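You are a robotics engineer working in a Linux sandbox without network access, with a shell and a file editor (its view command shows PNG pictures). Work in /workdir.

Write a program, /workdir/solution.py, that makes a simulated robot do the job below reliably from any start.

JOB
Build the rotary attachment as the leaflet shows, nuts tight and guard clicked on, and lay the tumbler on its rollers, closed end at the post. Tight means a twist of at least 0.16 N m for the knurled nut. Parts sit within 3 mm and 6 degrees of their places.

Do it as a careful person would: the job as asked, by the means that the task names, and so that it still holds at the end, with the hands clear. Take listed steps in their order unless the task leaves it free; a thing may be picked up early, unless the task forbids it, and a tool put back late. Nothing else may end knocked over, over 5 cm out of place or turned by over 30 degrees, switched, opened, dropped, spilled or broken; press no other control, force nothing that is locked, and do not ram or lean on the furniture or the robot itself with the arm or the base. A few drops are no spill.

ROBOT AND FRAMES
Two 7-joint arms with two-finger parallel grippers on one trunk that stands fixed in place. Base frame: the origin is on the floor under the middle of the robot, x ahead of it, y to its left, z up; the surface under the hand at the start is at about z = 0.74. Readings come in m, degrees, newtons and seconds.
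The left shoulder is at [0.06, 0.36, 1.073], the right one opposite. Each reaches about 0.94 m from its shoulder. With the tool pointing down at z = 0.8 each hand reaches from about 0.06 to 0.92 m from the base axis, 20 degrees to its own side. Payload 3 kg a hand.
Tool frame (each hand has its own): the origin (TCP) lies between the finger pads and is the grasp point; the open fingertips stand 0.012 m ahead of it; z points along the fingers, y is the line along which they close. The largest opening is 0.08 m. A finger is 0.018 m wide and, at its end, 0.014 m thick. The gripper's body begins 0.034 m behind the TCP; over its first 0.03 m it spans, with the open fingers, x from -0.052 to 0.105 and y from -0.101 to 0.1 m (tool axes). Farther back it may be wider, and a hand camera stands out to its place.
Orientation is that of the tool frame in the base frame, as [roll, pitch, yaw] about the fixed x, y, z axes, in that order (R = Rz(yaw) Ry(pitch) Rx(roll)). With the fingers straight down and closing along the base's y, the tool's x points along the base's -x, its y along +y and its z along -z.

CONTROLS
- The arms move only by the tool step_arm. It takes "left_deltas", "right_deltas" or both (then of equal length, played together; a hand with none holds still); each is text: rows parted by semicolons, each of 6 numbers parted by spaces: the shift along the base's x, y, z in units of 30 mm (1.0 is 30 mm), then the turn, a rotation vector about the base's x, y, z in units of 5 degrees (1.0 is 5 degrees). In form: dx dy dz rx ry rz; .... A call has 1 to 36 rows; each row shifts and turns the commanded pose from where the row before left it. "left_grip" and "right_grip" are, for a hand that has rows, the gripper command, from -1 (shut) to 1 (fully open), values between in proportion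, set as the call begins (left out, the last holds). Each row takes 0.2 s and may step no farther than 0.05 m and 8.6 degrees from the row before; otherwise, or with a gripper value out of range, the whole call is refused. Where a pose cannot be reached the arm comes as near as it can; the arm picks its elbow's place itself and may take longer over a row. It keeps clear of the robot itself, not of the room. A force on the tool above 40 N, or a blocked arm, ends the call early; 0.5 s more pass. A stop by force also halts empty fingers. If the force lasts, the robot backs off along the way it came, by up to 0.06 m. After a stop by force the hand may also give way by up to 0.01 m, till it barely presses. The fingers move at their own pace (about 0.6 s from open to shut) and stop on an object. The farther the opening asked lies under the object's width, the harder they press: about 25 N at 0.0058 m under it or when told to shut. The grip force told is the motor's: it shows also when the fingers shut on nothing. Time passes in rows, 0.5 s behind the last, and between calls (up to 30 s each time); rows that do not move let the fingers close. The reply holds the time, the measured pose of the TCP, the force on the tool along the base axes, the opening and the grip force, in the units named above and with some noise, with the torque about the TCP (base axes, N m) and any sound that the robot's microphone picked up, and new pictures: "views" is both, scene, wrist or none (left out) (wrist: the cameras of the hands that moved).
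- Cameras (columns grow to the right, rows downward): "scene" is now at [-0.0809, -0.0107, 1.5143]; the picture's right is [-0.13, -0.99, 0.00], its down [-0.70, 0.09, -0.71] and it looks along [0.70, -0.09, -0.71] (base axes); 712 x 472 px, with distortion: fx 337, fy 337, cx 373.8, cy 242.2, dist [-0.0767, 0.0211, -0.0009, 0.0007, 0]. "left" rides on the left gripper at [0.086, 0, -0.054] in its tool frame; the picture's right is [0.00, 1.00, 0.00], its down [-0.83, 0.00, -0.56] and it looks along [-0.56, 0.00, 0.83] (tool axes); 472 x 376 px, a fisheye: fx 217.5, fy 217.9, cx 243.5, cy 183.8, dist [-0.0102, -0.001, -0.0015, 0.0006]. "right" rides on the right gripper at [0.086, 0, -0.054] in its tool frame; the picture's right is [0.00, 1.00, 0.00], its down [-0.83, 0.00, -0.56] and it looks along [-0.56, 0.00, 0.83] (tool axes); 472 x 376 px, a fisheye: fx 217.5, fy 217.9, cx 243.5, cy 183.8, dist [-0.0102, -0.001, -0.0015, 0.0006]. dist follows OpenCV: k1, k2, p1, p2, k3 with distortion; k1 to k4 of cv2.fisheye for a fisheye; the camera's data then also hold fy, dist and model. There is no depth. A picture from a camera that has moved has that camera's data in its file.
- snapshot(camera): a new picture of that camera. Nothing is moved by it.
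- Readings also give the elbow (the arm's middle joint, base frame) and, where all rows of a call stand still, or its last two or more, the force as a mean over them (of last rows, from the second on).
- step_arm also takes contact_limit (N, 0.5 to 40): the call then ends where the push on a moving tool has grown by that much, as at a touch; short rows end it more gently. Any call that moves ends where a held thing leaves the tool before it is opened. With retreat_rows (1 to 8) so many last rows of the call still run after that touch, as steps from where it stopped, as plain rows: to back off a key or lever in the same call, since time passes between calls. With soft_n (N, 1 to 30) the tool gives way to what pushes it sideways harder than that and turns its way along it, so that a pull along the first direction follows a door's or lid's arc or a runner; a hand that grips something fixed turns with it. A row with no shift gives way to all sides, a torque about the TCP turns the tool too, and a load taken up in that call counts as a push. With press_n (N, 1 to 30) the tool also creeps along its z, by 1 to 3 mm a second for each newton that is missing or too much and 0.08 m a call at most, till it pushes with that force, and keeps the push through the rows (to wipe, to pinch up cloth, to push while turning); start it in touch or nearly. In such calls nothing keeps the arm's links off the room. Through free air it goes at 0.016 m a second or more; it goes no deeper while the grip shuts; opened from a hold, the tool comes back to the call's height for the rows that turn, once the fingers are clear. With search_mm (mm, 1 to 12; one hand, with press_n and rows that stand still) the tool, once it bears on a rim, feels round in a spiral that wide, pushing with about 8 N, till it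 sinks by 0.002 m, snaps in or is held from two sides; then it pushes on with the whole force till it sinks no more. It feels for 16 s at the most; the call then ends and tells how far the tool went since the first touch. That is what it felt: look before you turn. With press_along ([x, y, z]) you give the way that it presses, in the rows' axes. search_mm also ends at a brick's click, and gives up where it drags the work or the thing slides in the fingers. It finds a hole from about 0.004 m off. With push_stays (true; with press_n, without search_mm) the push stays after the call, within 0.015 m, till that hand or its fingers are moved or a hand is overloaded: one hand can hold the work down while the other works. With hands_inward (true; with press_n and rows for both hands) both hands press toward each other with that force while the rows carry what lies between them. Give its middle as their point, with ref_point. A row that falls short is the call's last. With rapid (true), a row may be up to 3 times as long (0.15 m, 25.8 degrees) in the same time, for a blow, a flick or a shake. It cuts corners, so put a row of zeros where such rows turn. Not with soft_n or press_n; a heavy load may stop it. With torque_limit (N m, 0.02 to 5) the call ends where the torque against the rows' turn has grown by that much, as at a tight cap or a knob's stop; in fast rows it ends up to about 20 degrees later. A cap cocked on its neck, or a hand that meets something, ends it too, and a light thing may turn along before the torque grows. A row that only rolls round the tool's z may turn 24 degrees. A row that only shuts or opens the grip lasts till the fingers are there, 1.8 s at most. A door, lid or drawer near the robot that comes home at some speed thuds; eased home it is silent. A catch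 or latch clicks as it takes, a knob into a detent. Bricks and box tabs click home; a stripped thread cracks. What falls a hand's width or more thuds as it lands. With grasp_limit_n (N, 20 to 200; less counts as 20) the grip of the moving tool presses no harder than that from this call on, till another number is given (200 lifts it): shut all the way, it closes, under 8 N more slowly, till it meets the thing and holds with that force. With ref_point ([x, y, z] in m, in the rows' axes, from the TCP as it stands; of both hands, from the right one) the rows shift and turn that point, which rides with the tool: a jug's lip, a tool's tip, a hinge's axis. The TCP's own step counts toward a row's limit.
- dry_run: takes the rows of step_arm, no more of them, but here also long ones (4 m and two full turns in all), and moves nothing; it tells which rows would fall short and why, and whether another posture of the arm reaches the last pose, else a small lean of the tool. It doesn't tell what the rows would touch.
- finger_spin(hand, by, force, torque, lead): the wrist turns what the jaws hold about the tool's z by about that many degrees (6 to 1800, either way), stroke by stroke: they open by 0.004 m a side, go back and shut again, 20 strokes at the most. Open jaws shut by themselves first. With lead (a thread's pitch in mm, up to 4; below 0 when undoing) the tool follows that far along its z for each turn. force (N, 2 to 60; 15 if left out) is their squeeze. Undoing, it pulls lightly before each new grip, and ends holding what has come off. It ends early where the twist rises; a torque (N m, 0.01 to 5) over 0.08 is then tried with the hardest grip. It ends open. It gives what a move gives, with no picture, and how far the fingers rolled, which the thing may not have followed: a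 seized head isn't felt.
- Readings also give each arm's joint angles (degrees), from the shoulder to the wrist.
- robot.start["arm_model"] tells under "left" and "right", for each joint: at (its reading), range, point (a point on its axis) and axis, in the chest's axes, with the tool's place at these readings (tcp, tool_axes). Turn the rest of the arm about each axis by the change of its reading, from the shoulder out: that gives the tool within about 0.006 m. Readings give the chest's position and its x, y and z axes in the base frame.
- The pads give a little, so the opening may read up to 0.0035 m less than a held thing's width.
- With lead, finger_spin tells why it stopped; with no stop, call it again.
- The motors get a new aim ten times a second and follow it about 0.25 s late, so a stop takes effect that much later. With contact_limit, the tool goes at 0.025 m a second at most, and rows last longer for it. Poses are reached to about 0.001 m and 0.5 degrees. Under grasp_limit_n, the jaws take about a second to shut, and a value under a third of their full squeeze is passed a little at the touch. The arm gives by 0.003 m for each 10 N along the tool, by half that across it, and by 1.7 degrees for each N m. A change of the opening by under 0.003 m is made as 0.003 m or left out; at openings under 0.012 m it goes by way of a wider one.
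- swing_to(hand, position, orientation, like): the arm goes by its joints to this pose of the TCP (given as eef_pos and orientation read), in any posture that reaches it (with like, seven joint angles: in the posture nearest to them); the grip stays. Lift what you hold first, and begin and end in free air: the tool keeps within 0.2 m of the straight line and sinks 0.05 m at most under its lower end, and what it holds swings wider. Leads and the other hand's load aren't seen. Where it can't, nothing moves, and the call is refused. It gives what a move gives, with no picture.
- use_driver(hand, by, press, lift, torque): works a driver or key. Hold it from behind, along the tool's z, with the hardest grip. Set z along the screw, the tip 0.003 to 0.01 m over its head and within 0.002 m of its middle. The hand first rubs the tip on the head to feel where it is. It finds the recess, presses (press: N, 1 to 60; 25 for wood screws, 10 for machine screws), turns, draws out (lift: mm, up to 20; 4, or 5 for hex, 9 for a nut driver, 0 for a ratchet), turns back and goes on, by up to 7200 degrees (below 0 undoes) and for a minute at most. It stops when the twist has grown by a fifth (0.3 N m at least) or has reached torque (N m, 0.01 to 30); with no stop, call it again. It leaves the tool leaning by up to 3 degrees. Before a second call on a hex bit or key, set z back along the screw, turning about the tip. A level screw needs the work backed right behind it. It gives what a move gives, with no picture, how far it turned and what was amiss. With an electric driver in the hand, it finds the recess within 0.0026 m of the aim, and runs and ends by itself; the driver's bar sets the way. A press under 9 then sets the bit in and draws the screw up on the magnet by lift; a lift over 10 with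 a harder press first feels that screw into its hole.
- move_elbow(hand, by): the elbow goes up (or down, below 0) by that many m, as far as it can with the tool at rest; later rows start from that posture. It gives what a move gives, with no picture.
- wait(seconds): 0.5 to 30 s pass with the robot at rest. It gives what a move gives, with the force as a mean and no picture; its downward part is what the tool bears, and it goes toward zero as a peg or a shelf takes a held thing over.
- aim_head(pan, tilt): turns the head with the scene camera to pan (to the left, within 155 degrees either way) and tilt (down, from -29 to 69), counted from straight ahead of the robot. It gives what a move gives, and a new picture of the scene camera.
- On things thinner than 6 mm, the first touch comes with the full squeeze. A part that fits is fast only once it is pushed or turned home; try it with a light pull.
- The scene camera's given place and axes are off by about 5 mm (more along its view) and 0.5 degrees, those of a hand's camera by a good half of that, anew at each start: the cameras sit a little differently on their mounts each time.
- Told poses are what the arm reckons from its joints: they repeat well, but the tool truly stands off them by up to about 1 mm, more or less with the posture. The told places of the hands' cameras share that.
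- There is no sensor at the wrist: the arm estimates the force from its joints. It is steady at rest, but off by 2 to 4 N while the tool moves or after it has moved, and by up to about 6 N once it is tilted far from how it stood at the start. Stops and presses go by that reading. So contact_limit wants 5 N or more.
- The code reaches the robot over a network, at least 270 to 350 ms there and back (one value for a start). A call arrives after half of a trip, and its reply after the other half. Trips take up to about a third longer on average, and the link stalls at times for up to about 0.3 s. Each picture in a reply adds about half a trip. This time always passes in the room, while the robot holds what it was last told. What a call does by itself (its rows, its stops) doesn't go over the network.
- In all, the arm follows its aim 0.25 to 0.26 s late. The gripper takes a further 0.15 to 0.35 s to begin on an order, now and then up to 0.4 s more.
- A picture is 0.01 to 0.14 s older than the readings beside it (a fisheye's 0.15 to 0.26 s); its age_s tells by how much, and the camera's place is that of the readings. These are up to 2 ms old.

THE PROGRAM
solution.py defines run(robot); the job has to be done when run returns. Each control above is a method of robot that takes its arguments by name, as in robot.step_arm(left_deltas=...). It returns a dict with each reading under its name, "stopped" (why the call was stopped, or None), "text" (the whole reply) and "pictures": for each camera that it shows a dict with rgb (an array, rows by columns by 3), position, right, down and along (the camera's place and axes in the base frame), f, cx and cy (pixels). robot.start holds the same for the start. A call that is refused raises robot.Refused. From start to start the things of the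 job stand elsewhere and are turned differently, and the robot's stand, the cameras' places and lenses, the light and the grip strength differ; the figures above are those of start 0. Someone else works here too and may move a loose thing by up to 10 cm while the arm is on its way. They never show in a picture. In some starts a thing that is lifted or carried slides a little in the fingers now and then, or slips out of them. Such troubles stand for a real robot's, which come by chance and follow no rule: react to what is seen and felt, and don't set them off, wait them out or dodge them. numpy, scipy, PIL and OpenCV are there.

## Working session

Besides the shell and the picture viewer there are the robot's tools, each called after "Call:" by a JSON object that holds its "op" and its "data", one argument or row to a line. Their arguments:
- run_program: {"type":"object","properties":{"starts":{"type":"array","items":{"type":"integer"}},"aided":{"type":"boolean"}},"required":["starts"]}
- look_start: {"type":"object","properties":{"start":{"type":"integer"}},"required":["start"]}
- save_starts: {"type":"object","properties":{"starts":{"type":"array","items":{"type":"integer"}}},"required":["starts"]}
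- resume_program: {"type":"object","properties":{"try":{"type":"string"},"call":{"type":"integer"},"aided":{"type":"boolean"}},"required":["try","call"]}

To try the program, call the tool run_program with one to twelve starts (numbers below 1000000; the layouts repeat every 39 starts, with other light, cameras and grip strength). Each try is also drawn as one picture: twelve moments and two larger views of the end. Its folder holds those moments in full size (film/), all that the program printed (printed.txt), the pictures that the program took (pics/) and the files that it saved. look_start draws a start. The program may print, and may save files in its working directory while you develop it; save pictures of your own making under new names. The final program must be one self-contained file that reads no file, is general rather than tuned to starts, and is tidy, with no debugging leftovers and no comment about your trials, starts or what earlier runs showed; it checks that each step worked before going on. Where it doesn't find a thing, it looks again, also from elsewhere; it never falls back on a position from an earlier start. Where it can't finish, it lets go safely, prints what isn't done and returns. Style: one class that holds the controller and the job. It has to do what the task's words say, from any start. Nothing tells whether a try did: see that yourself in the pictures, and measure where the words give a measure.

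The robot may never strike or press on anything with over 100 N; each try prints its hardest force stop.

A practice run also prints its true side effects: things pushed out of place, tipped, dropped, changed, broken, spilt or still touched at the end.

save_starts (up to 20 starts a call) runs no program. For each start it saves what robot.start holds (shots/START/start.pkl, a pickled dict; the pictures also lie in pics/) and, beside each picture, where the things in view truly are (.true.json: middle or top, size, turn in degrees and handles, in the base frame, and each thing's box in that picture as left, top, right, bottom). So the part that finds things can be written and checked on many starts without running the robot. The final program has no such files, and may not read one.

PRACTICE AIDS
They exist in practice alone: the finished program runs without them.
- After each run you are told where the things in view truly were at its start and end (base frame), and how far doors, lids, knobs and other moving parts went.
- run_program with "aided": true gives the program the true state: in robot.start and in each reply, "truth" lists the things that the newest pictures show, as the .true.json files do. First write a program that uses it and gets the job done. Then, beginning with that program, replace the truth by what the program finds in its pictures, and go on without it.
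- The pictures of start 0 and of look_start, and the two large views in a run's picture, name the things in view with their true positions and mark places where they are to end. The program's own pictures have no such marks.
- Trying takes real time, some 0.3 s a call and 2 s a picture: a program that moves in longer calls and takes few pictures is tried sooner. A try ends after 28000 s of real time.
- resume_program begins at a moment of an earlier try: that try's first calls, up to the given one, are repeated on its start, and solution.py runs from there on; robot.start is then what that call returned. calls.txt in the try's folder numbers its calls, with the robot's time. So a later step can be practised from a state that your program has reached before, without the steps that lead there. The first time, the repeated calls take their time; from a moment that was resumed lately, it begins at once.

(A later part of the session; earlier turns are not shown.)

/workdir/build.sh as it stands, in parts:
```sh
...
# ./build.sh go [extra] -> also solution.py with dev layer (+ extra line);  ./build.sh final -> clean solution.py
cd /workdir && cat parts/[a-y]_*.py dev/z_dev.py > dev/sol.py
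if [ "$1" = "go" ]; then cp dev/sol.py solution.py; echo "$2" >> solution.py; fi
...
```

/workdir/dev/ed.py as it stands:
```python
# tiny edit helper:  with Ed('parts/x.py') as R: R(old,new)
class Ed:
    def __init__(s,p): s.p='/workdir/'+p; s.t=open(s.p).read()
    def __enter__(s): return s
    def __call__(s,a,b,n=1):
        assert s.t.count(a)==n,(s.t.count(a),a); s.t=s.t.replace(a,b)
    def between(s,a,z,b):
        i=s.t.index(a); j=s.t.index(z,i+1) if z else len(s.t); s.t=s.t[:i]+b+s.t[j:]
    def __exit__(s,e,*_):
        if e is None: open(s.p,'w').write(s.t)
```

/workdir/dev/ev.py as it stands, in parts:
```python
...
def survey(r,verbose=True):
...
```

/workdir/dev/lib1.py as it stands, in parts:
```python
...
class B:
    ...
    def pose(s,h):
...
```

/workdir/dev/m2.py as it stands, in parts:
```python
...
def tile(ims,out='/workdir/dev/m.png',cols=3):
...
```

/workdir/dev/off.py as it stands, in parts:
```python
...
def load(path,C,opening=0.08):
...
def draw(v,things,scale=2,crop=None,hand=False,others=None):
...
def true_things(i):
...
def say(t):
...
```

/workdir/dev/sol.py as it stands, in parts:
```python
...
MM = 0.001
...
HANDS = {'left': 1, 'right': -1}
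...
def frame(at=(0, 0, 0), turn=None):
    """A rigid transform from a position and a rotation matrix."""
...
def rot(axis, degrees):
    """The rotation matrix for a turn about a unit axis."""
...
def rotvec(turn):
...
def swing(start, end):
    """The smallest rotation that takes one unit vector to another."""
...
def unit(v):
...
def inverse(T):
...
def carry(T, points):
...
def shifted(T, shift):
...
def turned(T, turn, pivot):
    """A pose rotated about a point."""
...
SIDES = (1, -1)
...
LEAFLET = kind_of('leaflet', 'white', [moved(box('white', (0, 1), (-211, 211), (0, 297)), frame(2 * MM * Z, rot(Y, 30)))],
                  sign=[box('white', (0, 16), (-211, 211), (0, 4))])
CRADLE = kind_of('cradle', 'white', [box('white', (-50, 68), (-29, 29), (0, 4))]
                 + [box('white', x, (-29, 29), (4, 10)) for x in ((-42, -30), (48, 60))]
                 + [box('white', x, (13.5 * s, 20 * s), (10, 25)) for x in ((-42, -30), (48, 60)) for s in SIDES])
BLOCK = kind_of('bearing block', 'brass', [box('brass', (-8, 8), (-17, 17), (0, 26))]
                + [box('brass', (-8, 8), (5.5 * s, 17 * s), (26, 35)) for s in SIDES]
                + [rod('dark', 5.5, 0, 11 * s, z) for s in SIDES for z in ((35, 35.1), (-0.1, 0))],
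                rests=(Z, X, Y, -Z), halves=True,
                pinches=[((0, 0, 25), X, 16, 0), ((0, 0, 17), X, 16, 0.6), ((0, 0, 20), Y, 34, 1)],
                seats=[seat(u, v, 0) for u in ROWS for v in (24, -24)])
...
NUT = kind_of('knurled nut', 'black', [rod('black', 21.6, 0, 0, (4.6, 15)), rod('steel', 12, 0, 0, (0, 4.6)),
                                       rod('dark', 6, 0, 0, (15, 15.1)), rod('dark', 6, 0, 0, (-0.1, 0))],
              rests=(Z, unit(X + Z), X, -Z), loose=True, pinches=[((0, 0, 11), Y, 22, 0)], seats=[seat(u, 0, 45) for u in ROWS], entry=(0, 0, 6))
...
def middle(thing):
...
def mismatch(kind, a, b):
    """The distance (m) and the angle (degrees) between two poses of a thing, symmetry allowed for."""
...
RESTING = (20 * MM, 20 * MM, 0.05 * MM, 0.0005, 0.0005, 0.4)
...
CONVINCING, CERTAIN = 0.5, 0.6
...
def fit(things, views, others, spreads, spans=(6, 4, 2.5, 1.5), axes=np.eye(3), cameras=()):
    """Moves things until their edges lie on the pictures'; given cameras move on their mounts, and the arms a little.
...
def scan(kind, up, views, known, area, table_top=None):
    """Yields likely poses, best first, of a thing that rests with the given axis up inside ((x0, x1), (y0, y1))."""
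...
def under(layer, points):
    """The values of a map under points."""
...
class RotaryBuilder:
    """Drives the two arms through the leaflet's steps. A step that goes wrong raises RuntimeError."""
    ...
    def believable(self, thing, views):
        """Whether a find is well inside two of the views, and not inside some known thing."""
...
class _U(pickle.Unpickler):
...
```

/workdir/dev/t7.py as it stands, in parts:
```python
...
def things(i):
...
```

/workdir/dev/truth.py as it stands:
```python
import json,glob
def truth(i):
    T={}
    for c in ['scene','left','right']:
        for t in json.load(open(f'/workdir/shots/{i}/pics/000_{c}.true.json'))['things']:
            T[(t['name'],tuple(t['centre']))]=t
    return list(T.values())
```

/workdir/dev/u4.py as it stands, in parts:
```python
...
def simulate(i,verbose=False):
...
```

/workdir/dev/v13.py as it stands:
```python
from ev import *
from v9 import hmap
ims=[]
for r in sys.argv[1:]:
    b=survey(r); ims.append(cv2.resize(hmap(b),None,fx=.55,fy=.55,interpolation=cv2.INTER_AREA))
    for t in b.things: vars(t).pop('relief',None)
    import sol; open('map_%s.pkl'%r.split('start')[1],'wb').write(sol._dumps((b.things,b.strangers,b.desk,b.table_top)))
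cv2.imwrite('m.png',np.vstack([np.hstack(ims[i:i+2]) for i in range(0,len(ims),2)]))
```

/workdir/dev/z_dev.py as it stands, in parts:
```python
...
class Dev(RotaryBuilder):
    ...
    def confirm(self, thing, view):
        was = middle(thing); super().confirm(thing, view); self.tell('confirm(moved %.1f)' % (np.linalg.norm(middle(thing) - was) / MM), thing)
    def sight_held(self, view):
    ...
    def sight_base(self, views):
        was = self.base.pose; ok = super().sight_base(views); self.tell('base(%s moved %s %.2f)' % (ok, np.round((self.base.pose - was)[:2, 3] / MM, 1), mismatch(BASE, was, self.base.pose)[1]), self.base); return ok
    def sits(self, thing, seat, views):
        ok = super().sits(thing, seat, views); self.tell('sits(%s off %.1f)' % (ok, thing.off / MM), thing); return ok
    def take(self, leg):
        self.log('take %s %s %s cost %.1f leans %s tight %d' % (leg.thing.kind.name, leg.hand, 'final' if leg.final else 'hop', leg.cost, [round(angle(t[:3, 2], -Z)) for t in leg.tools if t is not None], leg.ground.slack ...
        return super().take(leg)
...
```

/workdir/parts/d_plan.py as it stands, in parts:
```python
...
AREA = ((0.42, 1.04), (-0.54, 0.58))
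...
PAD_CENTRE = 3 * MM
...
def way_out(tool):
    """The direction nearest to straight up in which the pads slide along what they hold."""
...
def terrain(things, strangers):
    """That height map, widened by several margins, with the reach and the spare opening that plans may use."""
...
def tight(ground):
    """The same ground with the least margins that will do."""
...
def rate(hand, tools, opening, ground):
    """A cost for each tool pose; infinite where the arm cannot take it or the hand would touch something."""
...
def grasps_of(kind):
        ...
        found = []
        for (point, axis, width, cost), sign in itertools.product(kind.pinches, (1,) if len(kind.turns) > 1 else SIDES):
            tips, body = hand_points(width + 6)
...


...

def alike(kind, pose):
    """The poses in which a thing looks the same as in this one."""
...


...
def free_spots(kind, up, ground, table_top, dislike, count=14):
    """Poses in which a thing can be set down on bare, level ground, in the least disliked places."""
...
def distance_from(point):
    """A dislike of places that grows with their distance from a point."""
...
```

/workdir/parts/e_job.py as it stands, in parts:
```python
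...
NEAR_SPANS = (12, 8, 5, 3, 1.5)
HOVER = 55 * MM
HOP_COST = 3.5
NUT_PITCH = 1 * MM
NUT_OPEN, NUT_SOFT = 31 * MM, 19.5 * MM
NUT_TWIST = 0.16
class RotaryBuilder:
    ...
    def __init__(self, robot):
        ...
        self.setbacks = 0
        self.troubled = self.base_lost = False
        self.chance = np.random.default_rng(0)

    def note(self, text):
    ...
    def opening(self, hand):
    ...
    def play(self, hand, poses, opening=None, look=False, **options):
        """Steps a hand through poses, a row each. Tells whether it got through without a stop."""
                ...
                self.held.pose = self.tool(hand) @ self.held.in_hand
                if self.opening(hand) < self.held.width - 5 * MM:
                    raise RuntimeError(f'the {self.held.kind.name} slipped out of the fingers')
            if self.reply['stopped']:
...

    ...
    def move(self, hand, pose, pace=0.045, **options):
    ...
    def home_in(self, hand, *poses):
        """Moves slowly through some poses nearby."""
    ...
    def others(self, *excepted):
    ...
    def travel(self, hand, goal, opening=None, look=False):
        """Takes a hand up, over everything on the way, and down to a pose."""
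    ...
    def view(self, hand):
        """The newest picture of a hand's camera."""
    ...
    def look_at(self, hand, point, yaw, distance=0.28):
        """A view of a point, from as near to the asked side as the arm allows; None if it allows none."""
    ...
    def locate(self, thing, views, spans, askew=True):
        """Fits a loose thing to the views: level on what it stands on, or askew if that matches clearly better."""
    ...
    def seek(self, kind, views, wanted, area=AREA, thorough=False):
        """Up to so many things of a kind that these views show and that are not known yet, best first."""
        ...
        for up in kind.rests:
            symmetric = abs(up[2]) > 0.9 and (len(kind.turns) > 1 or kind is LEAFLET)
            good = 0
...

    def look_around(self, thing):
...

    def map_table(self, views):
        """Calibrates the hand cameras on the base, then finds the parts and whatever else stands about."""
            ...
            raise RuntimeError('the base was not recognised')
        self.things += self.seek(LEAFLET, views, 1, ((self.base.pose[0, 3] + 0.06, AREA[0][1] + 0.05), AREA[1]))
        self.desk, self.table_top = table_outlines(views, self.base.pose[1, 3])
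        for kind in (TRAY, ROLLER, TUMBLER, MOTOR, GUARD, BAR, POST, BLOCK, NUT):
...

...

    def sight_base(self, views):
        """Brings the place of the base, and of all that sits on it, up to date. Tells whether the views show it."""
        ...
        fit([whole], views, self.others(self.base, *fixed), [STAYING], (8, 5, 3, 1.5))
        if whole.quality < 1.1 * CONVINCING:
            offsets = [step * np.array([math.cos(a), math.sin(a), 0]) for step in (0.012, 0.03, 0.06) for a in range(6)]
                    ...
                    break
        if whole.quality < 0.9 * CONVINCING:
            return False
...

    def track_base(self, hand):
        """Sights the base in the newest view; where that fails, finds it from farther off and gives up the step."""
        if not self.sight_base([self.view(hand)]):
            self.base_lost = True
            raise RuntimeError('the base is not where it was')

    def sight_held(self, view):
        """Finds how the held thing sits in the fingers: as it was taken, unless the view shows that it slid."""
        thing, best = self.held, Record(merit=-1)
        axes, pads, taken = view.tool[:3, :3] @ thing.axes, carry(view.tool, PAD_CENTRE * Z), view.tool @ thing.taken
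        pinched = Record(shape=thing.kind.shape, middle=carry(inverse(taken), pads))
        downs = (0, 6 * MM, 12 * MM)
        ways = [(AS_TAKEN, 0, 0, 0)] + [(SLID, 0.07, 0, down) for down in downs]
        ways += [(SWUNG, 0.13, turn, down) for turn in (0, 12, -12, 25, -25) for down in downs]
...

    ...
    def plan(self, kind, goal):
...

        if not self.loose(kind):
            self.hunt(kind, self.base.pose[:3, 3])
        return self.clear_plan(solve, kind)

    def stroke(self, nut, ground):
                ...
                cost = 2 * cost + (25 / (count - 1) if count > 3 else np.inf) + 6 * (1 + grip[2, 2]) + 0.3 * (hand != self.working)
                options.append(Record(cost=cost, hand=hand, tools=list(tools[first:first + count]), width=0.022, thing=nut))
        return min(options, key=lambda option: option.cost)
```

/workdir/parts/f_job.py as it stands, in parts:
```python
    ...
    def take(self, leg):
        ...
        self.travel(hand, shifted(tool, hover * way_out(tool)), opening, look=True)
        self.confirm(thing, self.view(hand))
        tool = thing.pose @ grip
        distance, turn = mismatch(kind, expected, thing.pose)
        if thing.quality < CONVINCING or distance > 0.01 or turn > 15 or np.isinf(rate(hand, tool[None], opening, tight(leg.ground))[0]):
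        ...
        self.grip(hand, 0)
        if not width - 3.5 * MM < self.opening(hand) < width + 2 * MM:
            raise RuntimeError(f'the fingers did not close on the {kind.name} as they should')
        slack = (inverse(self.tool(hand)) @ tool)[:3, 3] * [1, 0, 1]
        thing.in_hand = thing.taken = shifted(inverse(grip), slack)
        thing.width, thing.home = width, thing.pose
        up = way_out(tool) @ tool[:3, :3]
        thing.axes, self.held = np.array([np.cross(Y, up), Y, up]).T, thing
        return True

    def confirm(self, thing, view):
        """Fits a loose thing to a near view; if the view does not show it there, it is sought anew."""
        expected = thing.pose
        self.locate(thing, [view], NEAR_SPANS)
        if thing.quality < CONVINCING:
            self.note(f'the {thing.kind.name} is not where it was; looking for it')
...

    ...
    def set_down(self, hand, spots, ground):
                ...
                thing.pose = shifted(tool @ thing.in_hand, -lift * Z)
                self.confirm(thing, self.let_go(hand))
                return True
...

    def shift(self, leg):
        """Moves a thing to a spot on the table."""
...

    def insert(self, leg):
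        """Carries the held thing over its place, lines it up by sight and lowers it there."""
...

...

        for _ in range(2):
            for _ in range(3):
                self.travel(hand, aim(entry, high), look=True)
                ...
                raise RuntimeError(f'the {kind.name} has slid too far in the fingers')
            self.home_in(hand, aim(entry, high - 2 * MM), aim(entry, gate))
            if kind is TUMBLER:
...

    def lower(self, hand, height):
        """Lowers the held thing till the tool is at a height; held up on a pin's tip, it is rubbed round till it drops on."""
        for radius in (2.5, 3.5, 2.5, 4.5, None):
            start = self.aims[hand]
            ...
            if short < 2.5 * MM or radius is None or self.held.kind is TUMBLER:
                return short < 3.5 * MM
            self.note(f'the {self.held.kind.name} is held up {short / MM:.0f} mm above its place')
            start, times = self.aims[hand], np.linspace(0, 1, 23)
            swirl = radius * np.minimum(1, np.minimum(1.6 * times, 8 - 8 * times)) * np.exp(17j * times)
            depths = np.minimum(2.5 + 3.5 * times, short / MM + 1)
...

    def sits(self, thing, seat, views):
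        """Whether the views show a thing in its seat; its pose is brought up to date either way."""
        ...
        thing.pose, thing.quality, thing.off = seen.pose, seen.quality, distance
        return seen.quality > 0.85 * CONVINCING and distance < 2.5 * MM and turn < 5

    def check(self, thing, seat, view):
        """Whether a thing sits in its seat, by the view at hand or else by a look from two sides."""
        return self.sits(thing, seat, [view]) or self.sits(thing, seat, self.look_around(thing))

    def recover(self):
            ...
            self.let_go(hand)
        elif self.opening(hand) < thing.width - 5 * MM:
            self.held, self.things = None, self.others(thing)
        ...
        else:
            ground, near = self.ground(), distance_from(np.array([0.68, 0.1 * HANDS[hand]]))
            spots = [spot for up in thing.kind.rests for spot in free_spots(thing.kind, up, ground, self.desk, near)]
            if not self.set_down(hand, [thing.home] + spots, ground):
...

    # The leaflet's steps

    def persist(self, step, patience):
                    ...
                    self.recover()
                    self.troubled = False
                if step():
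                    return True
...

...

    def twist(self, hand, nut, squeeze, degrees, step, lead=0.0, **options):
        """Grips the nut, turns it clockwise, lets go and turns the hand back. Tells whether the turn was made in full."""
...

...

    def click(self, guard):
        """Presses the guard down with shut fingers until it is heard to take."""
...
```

View /workdir/dev/m.png

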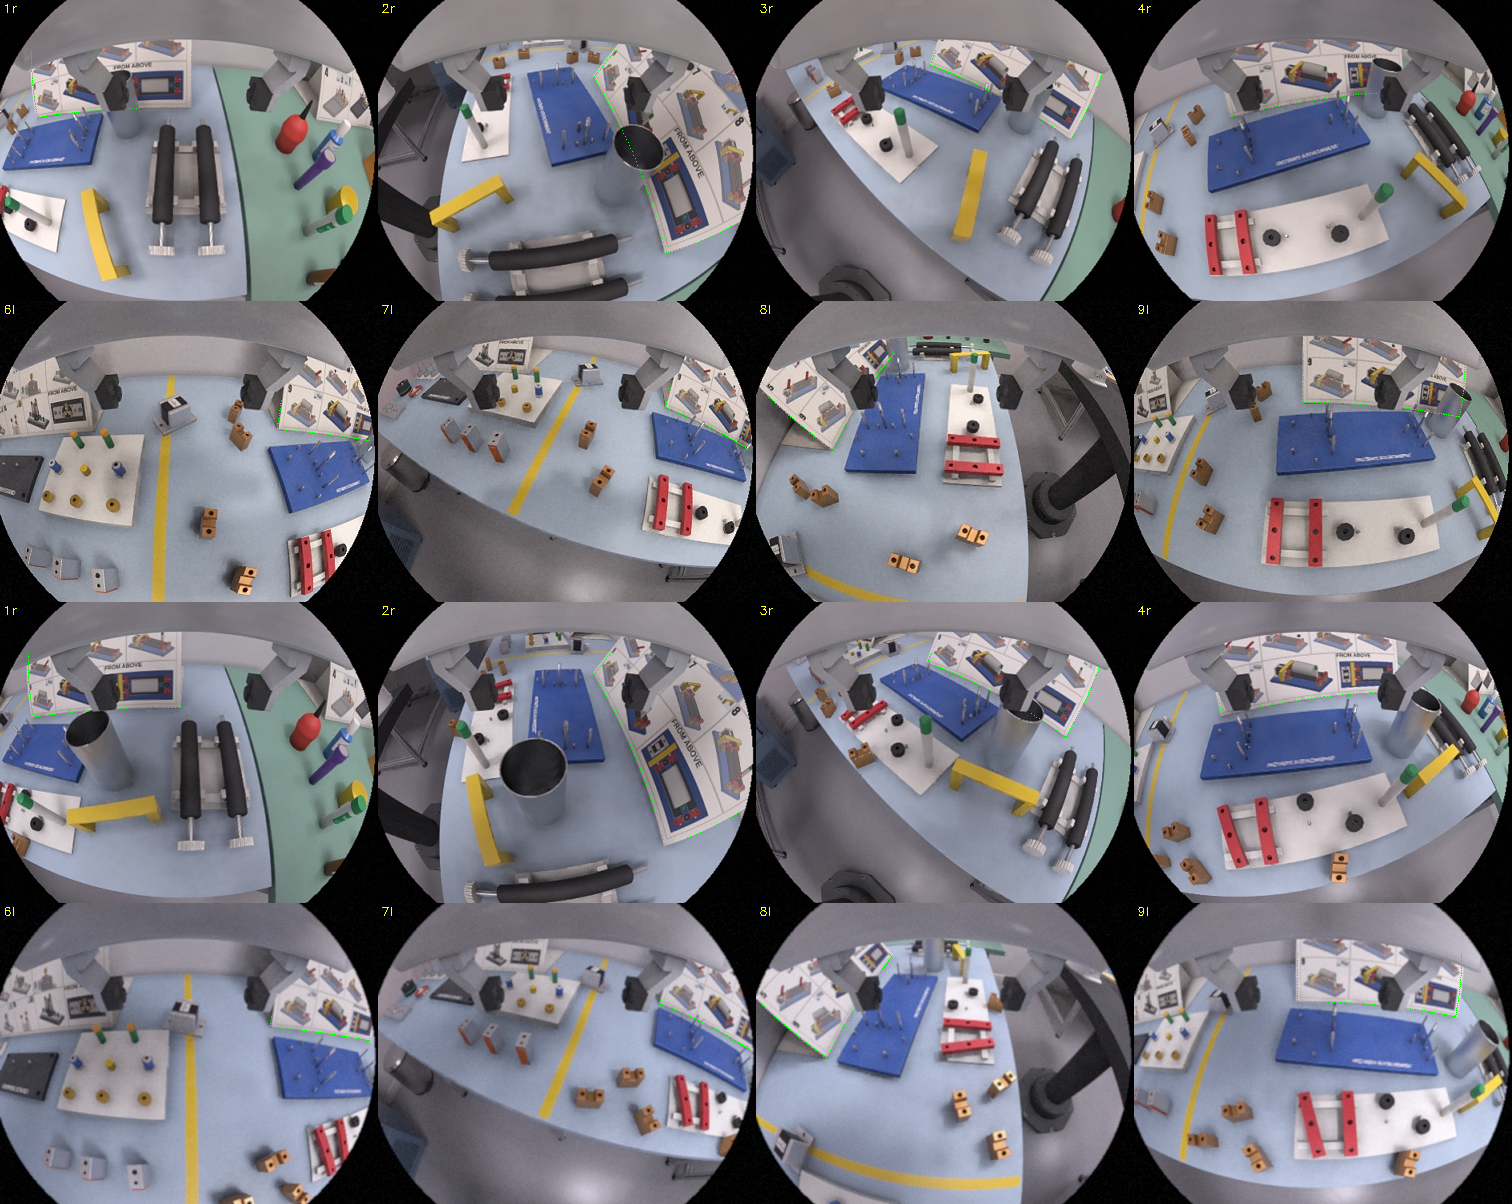

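```bash
cd /workdir/dev; cat > e1.py <<'E'
from ed import Ed
with Ed('parts/e_job.py') as R:
    R("""        self.things += self.seek(LEAFLET, views, 1, ((self.base.pose[0, 3] + 0.06, AREA[0][1] + 0.05), AREA[1]))
""","""        self.find_leaflet(views)
""")
    R("""    def map_table(self, views):""","""    def find_leaflet(self, views):
        \"\"\"Finds the leaflet, which leans behind the base and faces the robot, so as to keep clear of it.\"\"\"
        behind = (self.base.pose[0, 3] + 0.06, AREA[0][1] + 0.05), AREA[1]
        ways = [Record(kind=LEAFLET, pose=guess @ frame(turn=rot(Z, 180 * (guess[0, 0] < 0))), seat=None)
                for guess in itertools.islice(scan(LEAFLET, Z, views, self.things, behind), 4)]
        for way in ways:
            fit([way], views, self.things, [RESTING], spans=(12, 8, 6, 4, 2.5, 1.5))
        self.things += sorted((way for way in ways if way.quality > 0.7 * CONVINCING), key=lambda way: -way.quality)[:1]

    def map_table(self, views):""")
    R("(len(kind.turns) > 1 or kind is LEAFLET)","len(kind.turns) > 1")
    R("""        self.troubled = self.base_lost = False
""","""        self.troubled = False
""")
    R("""                if self.opening(hand) < self.held.width - 5 * MM:
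""","""                if self.opening(hand) < EMPTY:
""")
    R("""HOVER = 55 * MM
""","""HOVER = 55 * MM
EMPTY = 6 * MM
""")
    R.between("    def track_base(self, hand):","    def sight_held(",'''    def track_base(self, hand):
        """Sights the base in the newest view, or else from farther off. Tells whether the hand stayed where it was."""
        if self.sight_base([self.view(hand)]):
            return True
        self.note('the base is not where it was; looking for it')
        views = []
        for yaw in (0, 50, -50):
            views += filter(None, [self.look_at(hand, self.base.pose[:3, 3], yaw, 0.33)])
            if len(views) > 1 and self.sight_base(views):
                return False
        raise RuntimeError('the base was not found')

''')
    R("""                options.append(Record(cost=cost, hand=hand, tools=list(tools[first:first + count]), width=0.022, thing=nut))
""","""                options.append(Record(cost=cost, hand=hand, thing=nut, width=0.022, tools=list(tools[first:first + count]),
                                      grip=inverse(nut.pose) @ tools[first], sweep=10 * (count - 1)))
""")
    R("""        if not self.loose(kind):
            self.hunt(kind, self.base.pose[:3, 3])
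        return self.clear_plan(solve, kind)
""","""        for thing in self.loose(kind) if self.setbacks in (2, 5) else ():
            self.confirm(thing, self.look_around(thing))
        if not self.loose(kind):
            self.hunt(kind, self.base.pose[:3, 3])
        return self.clear_plan(solve, kind)
""")
with Ed('parts/d_plan.py') as R:
    R("""def alike(kind, pose):""",'''def squared(kind, grip, width):
    """What a rough grip becomes as the pads turn the thing square to them at some width; None if no faces fit that."""
    pads = carry(grip, PAD_CENTRE * Z)
    axes = [side * axis for _, axis, across, _ in kind.pinches for side in SIDES if -3.5 < width / MM - across < 2.5]
    if kind.round and axes:
        axes = [unit(grip[:3, 1] * [1, 1, 0])]
    if not axes:
        return None
    axis = max(axes, key=lambda axis: axis @ grip[:3, 1])
    centre = np.array(kind.pinches[0][0]) * MM * Z
    return shifted(turned(grip, swing(grip[:3, 1], axis), pads), axis * ((centre - pads) @ axis))


def alike(kind, pose):''')
with Ed('parts/f_job.py') as R:
    R("""        self.confirm(thing, self.view(hand))
        tool = thing.pose @ grip
""","""        self.confirm(thing, [self.view(hand)])
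        tool = thing.pose @ grip
""")
    R.between("""        if not width - 3.5 * MM < self.opening(hand)""","""        up = way_out(tool)""","""        slack = (inverse(self.tool(hand)) @ tool)[:3, 3] * [1, 0, 1]
        if leg.rough and self.opening(hand) > EMPTY:
            width, square = self.opening(hand), squared(kind, grip, self.opening(hand))
            grip = grip if square is None else square
        if not width - 3.5 * MM < self.opening(hand) < width + 2 * MM:
            raise RuntimeError(f'the fingers did not close on the {kind.name} as they should')
        thing.in_hand = thing.taken = shifted(inverse(grip), slack)
        thing.width, thing.home = width, thing.pose
""")
    R.between("    def confirm(","        if thing.quality < CONVINCING:",'''    def confirm(self, thing, views):
        """Fits a loose thing to near views; if they do not show it there, it is sought anew."""
        expected, thing.quality = thing.pose, 0
        if views:
            self.locate(thing, views, NEAR_SPANS)
''')
    R("self.confirm(thing, self.let_go(hand))","self.confirm(thing, [self.let_go(hand)])")
    R.between("    def shift(self, leg):","    def insert(",'''    def put_away(self, hand, choice):
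        """Stands the held thing on a chosen spot or, if it is not held fit for that, on any other."""
        kind, ground, near = self.held.kind, self.ground(), distance_from(np.array([0.68, 0.1 * HANDS[hand]]))
        if not (self.set_down(hand, [choice], ground) or self.set_down(
                hand, [spot for up in kind.rests for spot in free_spots(kind, up, ground, self.desk, near)], ground)):
            raise RuntimeError(f'there is no place to put the {kind.name} down')

    def shift(self, leg):
        """Moves a thing to a spot on the table."""
        if self.take(leg):
            self.put_away(leg.hand, leg.target)

''')
    R.between("        for _ in range(2):\n            for _ in range(3):","            self.home_in(hand, aim(entry, high - 2",'''        def check_room():
            if np.isinf(rate(hand, aim(seat, MM)[None], opening, tight(terrain(self.others(thing), None)))[0]):
                raise RuntimeError(f'the hand has no room to bring the {kind.name} home as it is held')

        top = max(carry(other.pose, other.kind.skin)[:, 2].max() for other in [self.base, *self.seated()])
        for first in (max(high, top + 8 * MM - points[:, 2].min()), high):
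            for lift in (first, high, high, high):
                self.travel(hand, aim(entry, lift), look=True)
                self.sight_held(self.view(hand))
                stayed = self.track_base(hand)
                check_room()
                if stayed and mismatch(kind, thing.pose, shifted(self.base.pose @ entry, high * Z))[0] < 6 * MM:
                    break
            else:
                raise RuntimeError(f'the {kind.name} cannot be lined up with its place')
''')
    R("""                return short < 3.5 * MM
""","""                return short < 3.5 * MM
            if self.held.kind is BLOCK and tried and 15 * MM < short < 33 * MM:
                return True
""")
    R("for radius in (2.5, 3.5, 2.5, 4.5, None):","for tried, radius in enumerate((2.5, 3.5, 2.5, 4.5, None)):")
    R('''"""Lowers the held thing till the tool is at a height; held up on a pin's tip, it is rubbed round till it drops on."""''',
      '''"""Lowers the held thing till the tool is at a height. Tells whether it can be let go there.

        Held up on a pin's tip, it is rubbed round till it drops on. A block that binds halfway down its
        long pin slides home by itself.
        """''')
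    R("def sits(self, thing, seat, views):","def sits(self, thing, seat, views, within):")
    R("distance < 2.5 * MM and turn < 5","distance < within and turn < 5")
    R("return self.sits(thing, seat, [view]) or self.sits(thing, seat, self.look_around(thing))",
      "return self.sits(thing, seat, [view], 2.5 * MM) or self.sits(thing, seat, self.look_around(thing), 3.5 * MM)")
    R("elif self.opening(hand) < thing.width - 5 * MM:","elif self.opening(hand) < EMPTY:")
    R.between("            ground, near = self.ground(), distance_from(np.array([0.68, 0.1 * HANDS[hand]]))\n            spots","    # The leaflet's steps","            self.put_away(hand, thing.home)\n\n")
    R.between("    def twist(","    def click(",'''    def twist(self, stroke, squeeze, degrees, step, **options):
        """Grips the nut, turns it clockwise, lets go and turns the hand back. Tells whether the turn was made in full."""
        hand, nut = stroke.hand, stroke.thing
        start = shifted(nut.pose @ stroke.grip, nut.thread * Z)
        quick = 22 if start[2, 2] < -0.99 else 11

        def after(turn):
            return shifted(turned(start, rot(Z, -turn), nut.pose[:3, 3]), -min(nut.thread, turn / 360 * NUT_PITCH) * Z)

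        if np.linalg.norm(start[:3, 3] - self.aims[hand][:3, 3]) > 0.5 * MM:
            self.home_in(hand, start)
        self.grip(hand, squeeze)
        if not 0.019 < self.opening(hand) < 0.0245:
            raise RuntimeError('the fingers did not close on the nut as they should')
        turns = np.linspace(0, degrees, math.ceil(degrees / min(step, quick)) + 2)[1:]
        free = self.play(hand, map(after, turns), rapid=step > 8, **options)
        if self.opening(hand) < 0.019:
            raise RuntimeError('the fingers slid off the nut')
        self.grip(hand, NUT_OPEN)
        made = degrees / 2 - math.degrees(rotvec(self.aims[hand][:3, :3] @ after(degrees / 2)[:3, :3].T)[2])
        made = float(np.clip(made, 0, degrees))
        sunk = min(nut.thread, made / 360 * NUT_PITCH)
        way_back = [shifted(turned(start, rot(Z, -turn), nut.pose[:3, 3]), -sunk * Z)
                    for turn in np.linspace(made, 0, math.ceil(made / quick) + 2)[1:]]
        nut.thread -= sunk
        if not self.play(hand, way_back, look=True, rapid=True):
            raise RuntimeError(f'the {hand} hand was stopped over the nut: {self.reply["stopped"]}')
        self.sight_base([self.view(hand)], search=False)
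        return free

    def tighten(self, nut):
        """Runs a nut down its stud, pulls it up with the hardest grip and tries whether it resists the twist asked for."""
        while (stroke := self.clear_plan(lambda ground: self.stroke(nut, ground(nut)), NUT)).thing is not nut:
            self.shift(stroke)
        hand, sweep, was = stroke.hand, stroke.sweep, nut.pose
        self.travel(hand, shifted(nut.pose @ stroke.grip, 0.04 * Z), NUT_OPEN, look=True)
        if not self.track_base(hand) or mismatch(NUT, was, nut.pose)[0] > 8 * MM:
            return False
        start = shifted(nut.pose @ stroke.grip, nut.thread * Z)
        self.home_in(hand, shifted(start, 0.02 * Z))
        if not self.move(hand, start, 0.005, contact_limit=9) and self.tool(hand)[2, 3] > start[2, 3] + 2 * MM:
            raise RuntimeError('the fingers met something on the way down to the nut')
        for _ in range(math.ceil(10 * 360 / sweep)):
            if nut.thread - sweep / 360 * NUT_PITCH > 0.4 * MM:
                self.twist(stroke, NUT_SOFT, sweep, 22)
            elif not self.twist(stroke, 0, sweep, 11, torque_limit=1.2 * NUT_TWIST):
                break
        for _ in range(4):
            for _ in range(math.ceil(100 / sweep)):
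                self.twist(stroke, 0, min(sweep, 100), 8)
            if resists := not self.twist(stroke, 0, min(sweep, 50), 4, torque_limit=1.2 * NUT_TWIST):
                break
        if not self.check(nut, nut.seat, self.let_go(hand)):
            raise RuntimeError('the nut is not down on its bar')
        if not resists:
            raise RuntimeError('the nut does not come tight')
        return True

''')
with Ed('parts/e_job.py') as R:
    R("def sight_base(self, views):","def sight_base(self, views, search=True):")
    R("if whole.quality < 1.1 * CONVINCING:","if search and whole.quality < 1.1 * CONVINCING:")
    R("if whole.quality < 0.9 * CONVINCING:","if whole.quality < (0.9 if search else 1.1) * CONVINCING:")
with Ed('dev/z_dev.py') as R:
    R("def confirm(self, thing, view):","def confirm(self, thing, views):")
    R("super().confirm(thing, view)","super().confirm(thing, views)")
    R("def sight_base(self, views):","def sight_base(self, views, **k):")
    R("super().sight_base(views)","super().sight_base(views, **k)")
    R("def sits(self, thing, seat, views):","def sits(self, thing, seat, views, within):")
    R("super().sits(thing, seat, views)","super().sits(thing, seat, views, within)")
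    R("'final' if leg.final else 'hop'","'final' if leg.final else 'rough' if leg.rough else 'hop'")
E
python e1.py && ../build.sh && time python v13.py 018_start16 016_start4 018_start8 018_start15 018_start37 018_start7
```

```text
018_start16 12s [array([ 3.  ,  1.7 , -4.59, -0.1 ,  0.72,  0.97]), array([-0.45,  0.98, -3.87,  0.44,  2.05, -3.94])]
   base q0.79 [-0.5 -0.2 -0.1]; leaflet q0.75 ; tray q0.71 ; roller q0.83 [-0.4 -1.8 -0.2]; roller q0.76 [-0.5 -0.5 -0.3]; tumbler q0.70 [0.4 0.1 0. ]; motor q0.73 [0.6 1.6 0. ]; guard q0.81 [-1.  -1.3  0. ]; bar q0.90 [-0.7  0.3  0.2]; bar q0.89 [-0.7  0.4  0.2]; post q0.85 [-0.9 -0.3 -0.3]; block q0.76 [0.  1.2 0.1]; block q0.75 [-0.6  1.3  0.1]; block q0.72 [0.8 1.5 0.1]; block q0.72 [-0.9  0.9  0.1]; nut q0.86 [-0.5  0.6  0.1]; nut q0.83 [-0.6 -0.2  0.1]
   MISSING []
016_start4 13s [array([-1.87,  1.29,  1.01,  0.03,  3.4 , -3.7 ]), array([ 2.  ,  0.76, -5.23,  3.83,  3.51,  0.74])]
   base q0.78 [ 0.9 -0.5 -0. ]; leaflet q0.77 ; tray q0.68 ; roller q0.75 [-0.  -3.1 -0.2]; roller q0.70 [-0.1 -1.4  0.3]; tumbler q0.64 [ 0.3 -0.7  0.1]; motor q0.66 [1.5 1.9 0.1]; guard q0.80 [-0.1 -1.6  0. ]; bar q0.80 [0.2 0.1 0.2]; bar q0.77 [-0.1 -0.   0.2]; post q0.82 [-0.2 -1.1 -0.3]; block q0.72 [-0.5 -0.4  0.1]; block q0.69 [-0.4  0.4  0.1]; block q0.68 [0.2 0.9 0.1]; block q0.63 [-0.8  1.4  0.1]; nut q0.77 [-0.5 -1.1  0.1]; nut q0.75 [ 0.6 -1.   0.1]
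   MISSING []
018_start8 13s [array([ 1.03, -0.2 , -5.25,  1.8 ,  4.04, -2.93]), array([-2.68,  2.24, -1.84, -1.06,  3.53, -2.09])]
   base q0.78 [ 0.7 -0.7 -0.1]; leaflet q0.73 ; tray q0.66 ; roller q0.79 [-0.5 -2.3 -0.5]; roller q0.71 [-0.5 -0.8 -0.2]; tumbler q0.66 [ 0.2 -0.5  0. ]; motor q0.78 [-0.6  0.3  0. ]; guard q0.78 [-0.6 -1.7  0. ]; bar q0.79 [0.2 0.3 0.2]; bar q0.77 [-0.2  0.1  0.2]; post q0.79 [-0.8 -0.5 -0.3]; block q0.74 [1.6 1.1 0.1]; block q0.69 [-0.   0.4  0.1]; block q0.65 [1.6 1.  0.1]; block q0.66 [0.1 1.7 0.1]; nut q0.82 [ 0.1 -0.9  0.1]; nut q0.73 [-0.2 -0.6 -0.7]
   MISSING []
018_start15 13s [array([-2.15,  0.04,  0.04, -1.74,  1.15,  7.03]), array([ 1.42, -1.39,  4.09, -6.26,  0.97,  2.27])]
   base q0.80 [-0.1 -0.6  0. ]; leaflet q0.76 ; tray q0.71 ; roller q0.75 [-0.5 -2.   0.2]; roller q0.69 [-0.6 -0.6  0.2]; tumbler q0.69 [-0.3 -0.7  0.1]; motor q0.75 [-0.9  0.2  0.1]; guard q0.81 [-0.2 -1.8  0. ]; bar q0.82 [-0.5 -0.1  0.2]; bar q0.81 [-0.9 -0.6 -1.2]; post q0.81 [-0.7 -0.6 -0.3]; block q0.75 [0.3 0.5 0.1]; block q0.74 [-0.8  1.4  0.1]; block q0.71 [-0.4  0.3  0.1]; block q0.65 [1.3 0.6 0.1]; nut q0.79 [-0.3 -0.5  0.1]; nut q0.76 [-0.3 -0.8  0.1]
   MISSING []
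018_start37 13s [array([-1.39, -3.5 ,  0.07,  0.21, -0.01, -1.24]), array([-0.94,  0.7 , -0.51, -1.62, -2.92,  2.05])]
   base q0.81 [-0.1 -0.4  0. ]; leaflet q0.76 ; tray q0.71 ; roller q0.79 [-0.2 -1.9  0.1]; roller q0.71 [-0.4 -0.5  0.2]; tumbler q0.66 [0.4 0.3 0.1]; motor q0.80 [-0.3  1.3  0. ]; guard q0.85 [-0.1 -1.1  0. ]; bar q0.86 [-0.1  0.9  0.2]; bar q0.85 [-0.4  0.5  0.2]; post q0.79 [-0.7 -0.6 -0.3]; block q0.74 [1.  1.1 0.1]; block q0.70 [-0.   2.1  0.1]; block q0.66 [-0.4  1.1  0.1]; nut q0.84 [-0.4  0.7  0.1]; nut q0.82 [-0.5  0.1  0.1]
   MISSING ['bearing block']
018_start7 11s [array([ 0.57, -0.69, -0.91, -2.32,  0.19, -0.97]), array([-1.73, -0.75, -3.96, -3.67, -1.96,  1.07])]
   base q0.78 [-0.5 -0.7 -0.1]; leaflet q0.76 ; tray q0.70 ; roller q0.72 [-0.6 -2.1 -0.3]; roller q0.68 [-0.7 -0.7 -0.3]; tumbler q0.68 [-0.1 -0.7  0. ]; motor q0.77 [0.8 0.8 0. ]; guard q0.79 [-1.1 -1.3 -0. ]; bar q0.82 [-0.1  0.7  0.2]; bar q0.82 [-0.6  0.1  0.2]; post q0.79 [-0.9 -0.8 -0.3]; block q0.73 [-0.2  1.   0.1]; block q0.71 [-0.4  0.8  0.1]; block q0.71 [1.1 1.1 0.1]; block q0.71 [-0.3  0.6  0.1]; nut q0.83 [-1.  -0.7  0.1]; nut q0.75 [-0.6  0.1 -0.1]
   MISSING []
real	1m19.247s
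user	1m25.041s
sys	0m0.746s
```

```bash
cd /workdir/dev; cat > u7.py <<'E'
# planner on real maps
import u4,sol,io,sys
from off import *
def scene(i):
    b=RotaryBuilder(Fake); b.things,b.strangers,b.desk,b.table_top=sol._U(open('map_%d.pkl'%i,'rb')).load()
    b.base=b.things[0]
    for t in true_things(i):
        if t.kind is BLOCK and all(np.linalg.norm(middle(t)-middle(o))>.01 for o in b.loose(BLOCK)): t.seat=None; b.things.append(t); print('added',say(t))
    return b
u4.scene=scene
if __name__=='__main__':
    for i in map(int,sys.argv[1:]): u4.simulate(i,True)
E
(python u7.py 8 37 > o1.txt 2>&1 &) ; python u7.py 15 7 16 > o2.txt 2>&1; sleep 20; cat o1.txt o2.txt
```

```text
tumbler       [ 902.  -148.   796.1] yaw    0.0 tilt   0.0 q 0.66 n 415
bearing block [662.  176.  762.6] yaw  150.0 tilt   0.0 q 0.65 n 233
stop post     [602.  344.  787.8] yaw    0.0 tilt   0.0 q 0.79 n 300
knurled nut   [626.  116.  752.6] yaw    0.0 tilt   0.0 q 0.82 n 200
knurled nut   [662.  356.  749.7] yaw   60.0 tilt  45.0 q 0.73 n 216
tumbler       [674.  -28.  796.1] yaw    0.0 tilt   0.0 q 0.66 n 415
8 19s blL0/0(1) blL7/7(1) tu>R22/22(7) blL15/14(5) bl>L33/33(20) blL14/14(1) moL0/0(0) roL14/14(4) roL29/30(7) baL15/14(2) baL15/14(2) po>L0/0(1) nu>R22/22(14) nuL29/30(4) [L0 270] nu>L30/31(21) nuL0/44(12) [L0 270] guL0/0(2) poL7/7(0) tu>R29/29(13) tuL52/37(6)
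added bearing block [679.  281.  757.5] yaw  -63.0 tilt   0.0 q -1.00 n -1
bearing block [818.  236.  757.6] yaw  120.0 tilt   0.0 q 0.70 n 243
tumbler       [914.  284.  796.1] yaw    0.0 tilt   0.0 q 0.66 n 538
stop post     [ 638.  -280.   787.8] yaw    0.0 tilt   0.0 q 0.79 n 342
gear guard    [ 638. -112.  767.] yaw    0.0 tilt   0.0 q 0.85 n 709
bearing block [710.    8.  762.6] yaw   30.0 tilt   0.0 q 0.66 n 287
roller        [ 770.  -112.   755.3] yaw  180.0 tilt  90.0 q 0.71 n 926
37 10s blL30/29(6) bl>L0/0(8) blL14/14(1) tu>L29/29(10) po>R0/0(2) gu>R0/0(0) bl>L7/7(13) !!loop blR14/14(2) moL15/14(3) roR7/35(12) ro>R7/7(12) roL15/15(7) baL22/22(2) baR37/37(7) nuL15/14(2) [L22 110] nuR22/22(2) [R22 90] guL7/7(2) poR22/22(2) tuL59/31(9)
tumbler       [ 902.  -304.   796.1] yaw    0.0 tilt   0.0 q 0.69 n 420
bearing block [746.   32.  770.9] yaw  150.0 tilt   0.0 q 0.74 n 282
bearing block [626.  272.  757.6] yaw   60.0 tilt   0.0 q 0.65 n 198
stop post     [590.  188.  787.8] yaw    0.0 tilt   0.0 q 0.81 n 295
tumbler       [ 698.  -172.   796.1] yaw    0.0 tilt   0.0 q 0.69 n 420
15 14s blL14/14(3) blL15/14(3) tu>R14/14(6) bl>L7/7(8) blR7/7(2) bl>L45/44(20) blL22/22(2) moL22/22(2) roR15/15(3) roR0/5(2) baL7/7(2) baL30/29(6) nuL7/7(2) [L0 270] po>L0/0(1) nuR29/29(6) [R0 270] guR22/22(3) poR7/7(0) tu>R22/22(13) tuL52/37(7)
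tumbler       [854.  308.  796.1] yaw    0.0 tilt   0.0 q 0.68 n 451
bearing block [638.  332.  757.6] yaw   60.0 tilt   0.0 q 0.71 n 247
tumbler       [614.  416.  796.1] yaw    0.0 tilt   0.0 q 0.68 n 451
roller        [ 854.  -124.   755.3] yaw  -30.0 tilt  90.0 q 0.72 n 773
knurled nut   [638.  116.  752.6] yaw    0.0 tilt   0.0 q 0.75 n 247
gear guard    [ 662. -100.  767.] yaw  120.0 tilt   0.0 q 0.79 n 667
7 13s blL7/7(2) blL7/7(1) tu>L14/14(11) blL30/29(6) bl>L21/21(23) blL14/14(1) tu>L7/7(2) moL0/0(1) roL20/17(5) ro>R15/15(16) roR30/30(9) baL0/0(2) baL22/22(3) nuL0/0(2) [L0 270] nu>L5/22(9) nuL22/22(2) [R22 110] gu>R30/30(17) guL0/0(2) poL15/14(1) tuL52/37(6)
tumbler       [614.  272.  796.1] yaw    0.0 tilt   0.0 q 0.70 n 416
bearing block [710.  104.  757.6] yaw    0.0 tilt   0.0 q 0.72 n 366
motor         [734.  260.  763.1] yaw -120.0 tilt   0.0 q 0.73 n 682
gear guard    [806. 344. 767.] yaw  150.0 tilt   0.0 q 0.81 n 780
roller        [ 734.  -100.   755.3] yaw  180.0 tilt  90.0 q 0.83 n 668
stop post     [ 650.  -148.   787.8] yaw    0.0 tilt   0.0 q 0.85 n 349
keeper bar    [ 662.  -100.   745.2] yaw  120.0 tilt   0.0 q 0.90 n 524
16 11s blL15/14(3) blL7/7(1) tu>R22/22(15) bl>L0/0(10) blR22/22(4) blL37/37(8) mo>L33/33(21) moL7/7(0) gu>L0/0(2) ro>R7/7(9) roL4/5(5) roR15/15(5) baL30/29(6) po>L7/7(1) ba>L7/7(10) baR14/14(3) nuL22/22(3) [L0 270] nuR14/14(2) [R22 130] guL0/0(2) poR14/14(1) tuL52/37(6)
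```

```bash
cd /workdir/dev; cat > v15.py <<'E'
from ev import *
b=survey('018_start37',False); V=b.V
t=[t for t in true_things(37) if t.kind is BLOCK and all(np.linalg.norm(middle(t)-middle(o))>.01 for o in b.loose(BLOCK))][0]
print(say(t)); T=Record(kind=BLOCK,pose=t.pose.copy(),seat=None); b.locate(T,V,(4,2.5,1.5),False); print(say(T), b.believable(T,V), under(b.table_top,middle(T)), under(b.strangers,middle(T)))
known=[x for x in b.things if x.kind not in (BLOCK,NUT,CRADLE)]
for g in itertools.islice(scan(BLOCK,Z,V,known,AREA,b.table_top),10):
    T=Record(kind=BLOCK,pose=g,seat=None); print(say(T),end=' -> '); b.locate(T,V,(10,6,4),False); b.locate(T,V,(4,2.5,1.5),False); print(say(T))
tile([draw(v,[t]+b.things,2,60) for v in V[4:]],cols=4)
E
python v15.py
```

```text
bearing block [679.  281.  757.5] yaw  -63.0 tilt   0.0 q -1.00 n -1
bearing block [678.  281.7 757.6] yaw  -63.4 tilt   0.0 q 0.69 n 344 True True 0.79
bearing block [724.  382.  757.6] yaw -120.0 tilt   0.0 q -1.00 n -1 -> bearing block [719.  359.5 777.7] yaw -106.6 tilt   0.0 q 0.15 n 297
bearing block [930.  314.  757.6] yaw -102.9 tilt   0.0 q -1.00 n -1 -> bearing block [911.7 301.7 777.7] yaw  -93.0 tilt   0.0 q 0.11 n 224
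bearing block [784.  380.  757.6] yaw -102.9 tilt   0.0 q -1.00 n -1 -> bearing block [768.  353.7 779.9] yaw -114.4 tilt   0.0 q 0.14 n 309
bearing block [910.  320.  757.6] yaw   68.6 tilt   0.0 q -1.00 n -1 -> bearing block [903.4 292.6 779.9] yaw   74.8 tilt   0.0 q 0.11 n 244
bearing block [740.  374.  757.6] yaw   68.6 tilt   0.0 q -1.00 n -1 -> bearing block [735.6 344.5 779.9] yaw   66.1 tilt   0.0 q 0.09 n 320
bearing block [678.  282.  757.6] yaw  -68.6 tilt   0.0 q -1.00 n -1 -> bearing block [678.  281.7 757.6] yaw  -63.3 tilt   0.0 q 0.69 n 344
bearing block [946.  320.  757.6] yaw  154.3 tilt   0.0 q -1.00 n -1 -> bearing block [906.1 293.8 779.9] yaw  144.1 tilt   0.0 q 0.13 n 224
bearing block [726.  366.  757.6] yaw  154.3 tilt   0.0 q -1.00 n -1 -> bearing block [724.7 368.7 757.6] yaw  157.3 tilt   0.0 q 0.16 n 191
bearing block [916.  304.  757.6] yaw    0.0 tilt   0.0 q -1.00 n -1 -> bearing block [902.8 293.  779.9] yaw  -31.3 tilt   0.0 q 0.11 n 234
bearing block [706.  388.  757.6] yaw -102.9 tilt   0.0 q -1.00 n -1 -> bearing block [710.7 356.9 779.9] yaw  -94.8 tilt   0.0 q 0.09 n 313
```

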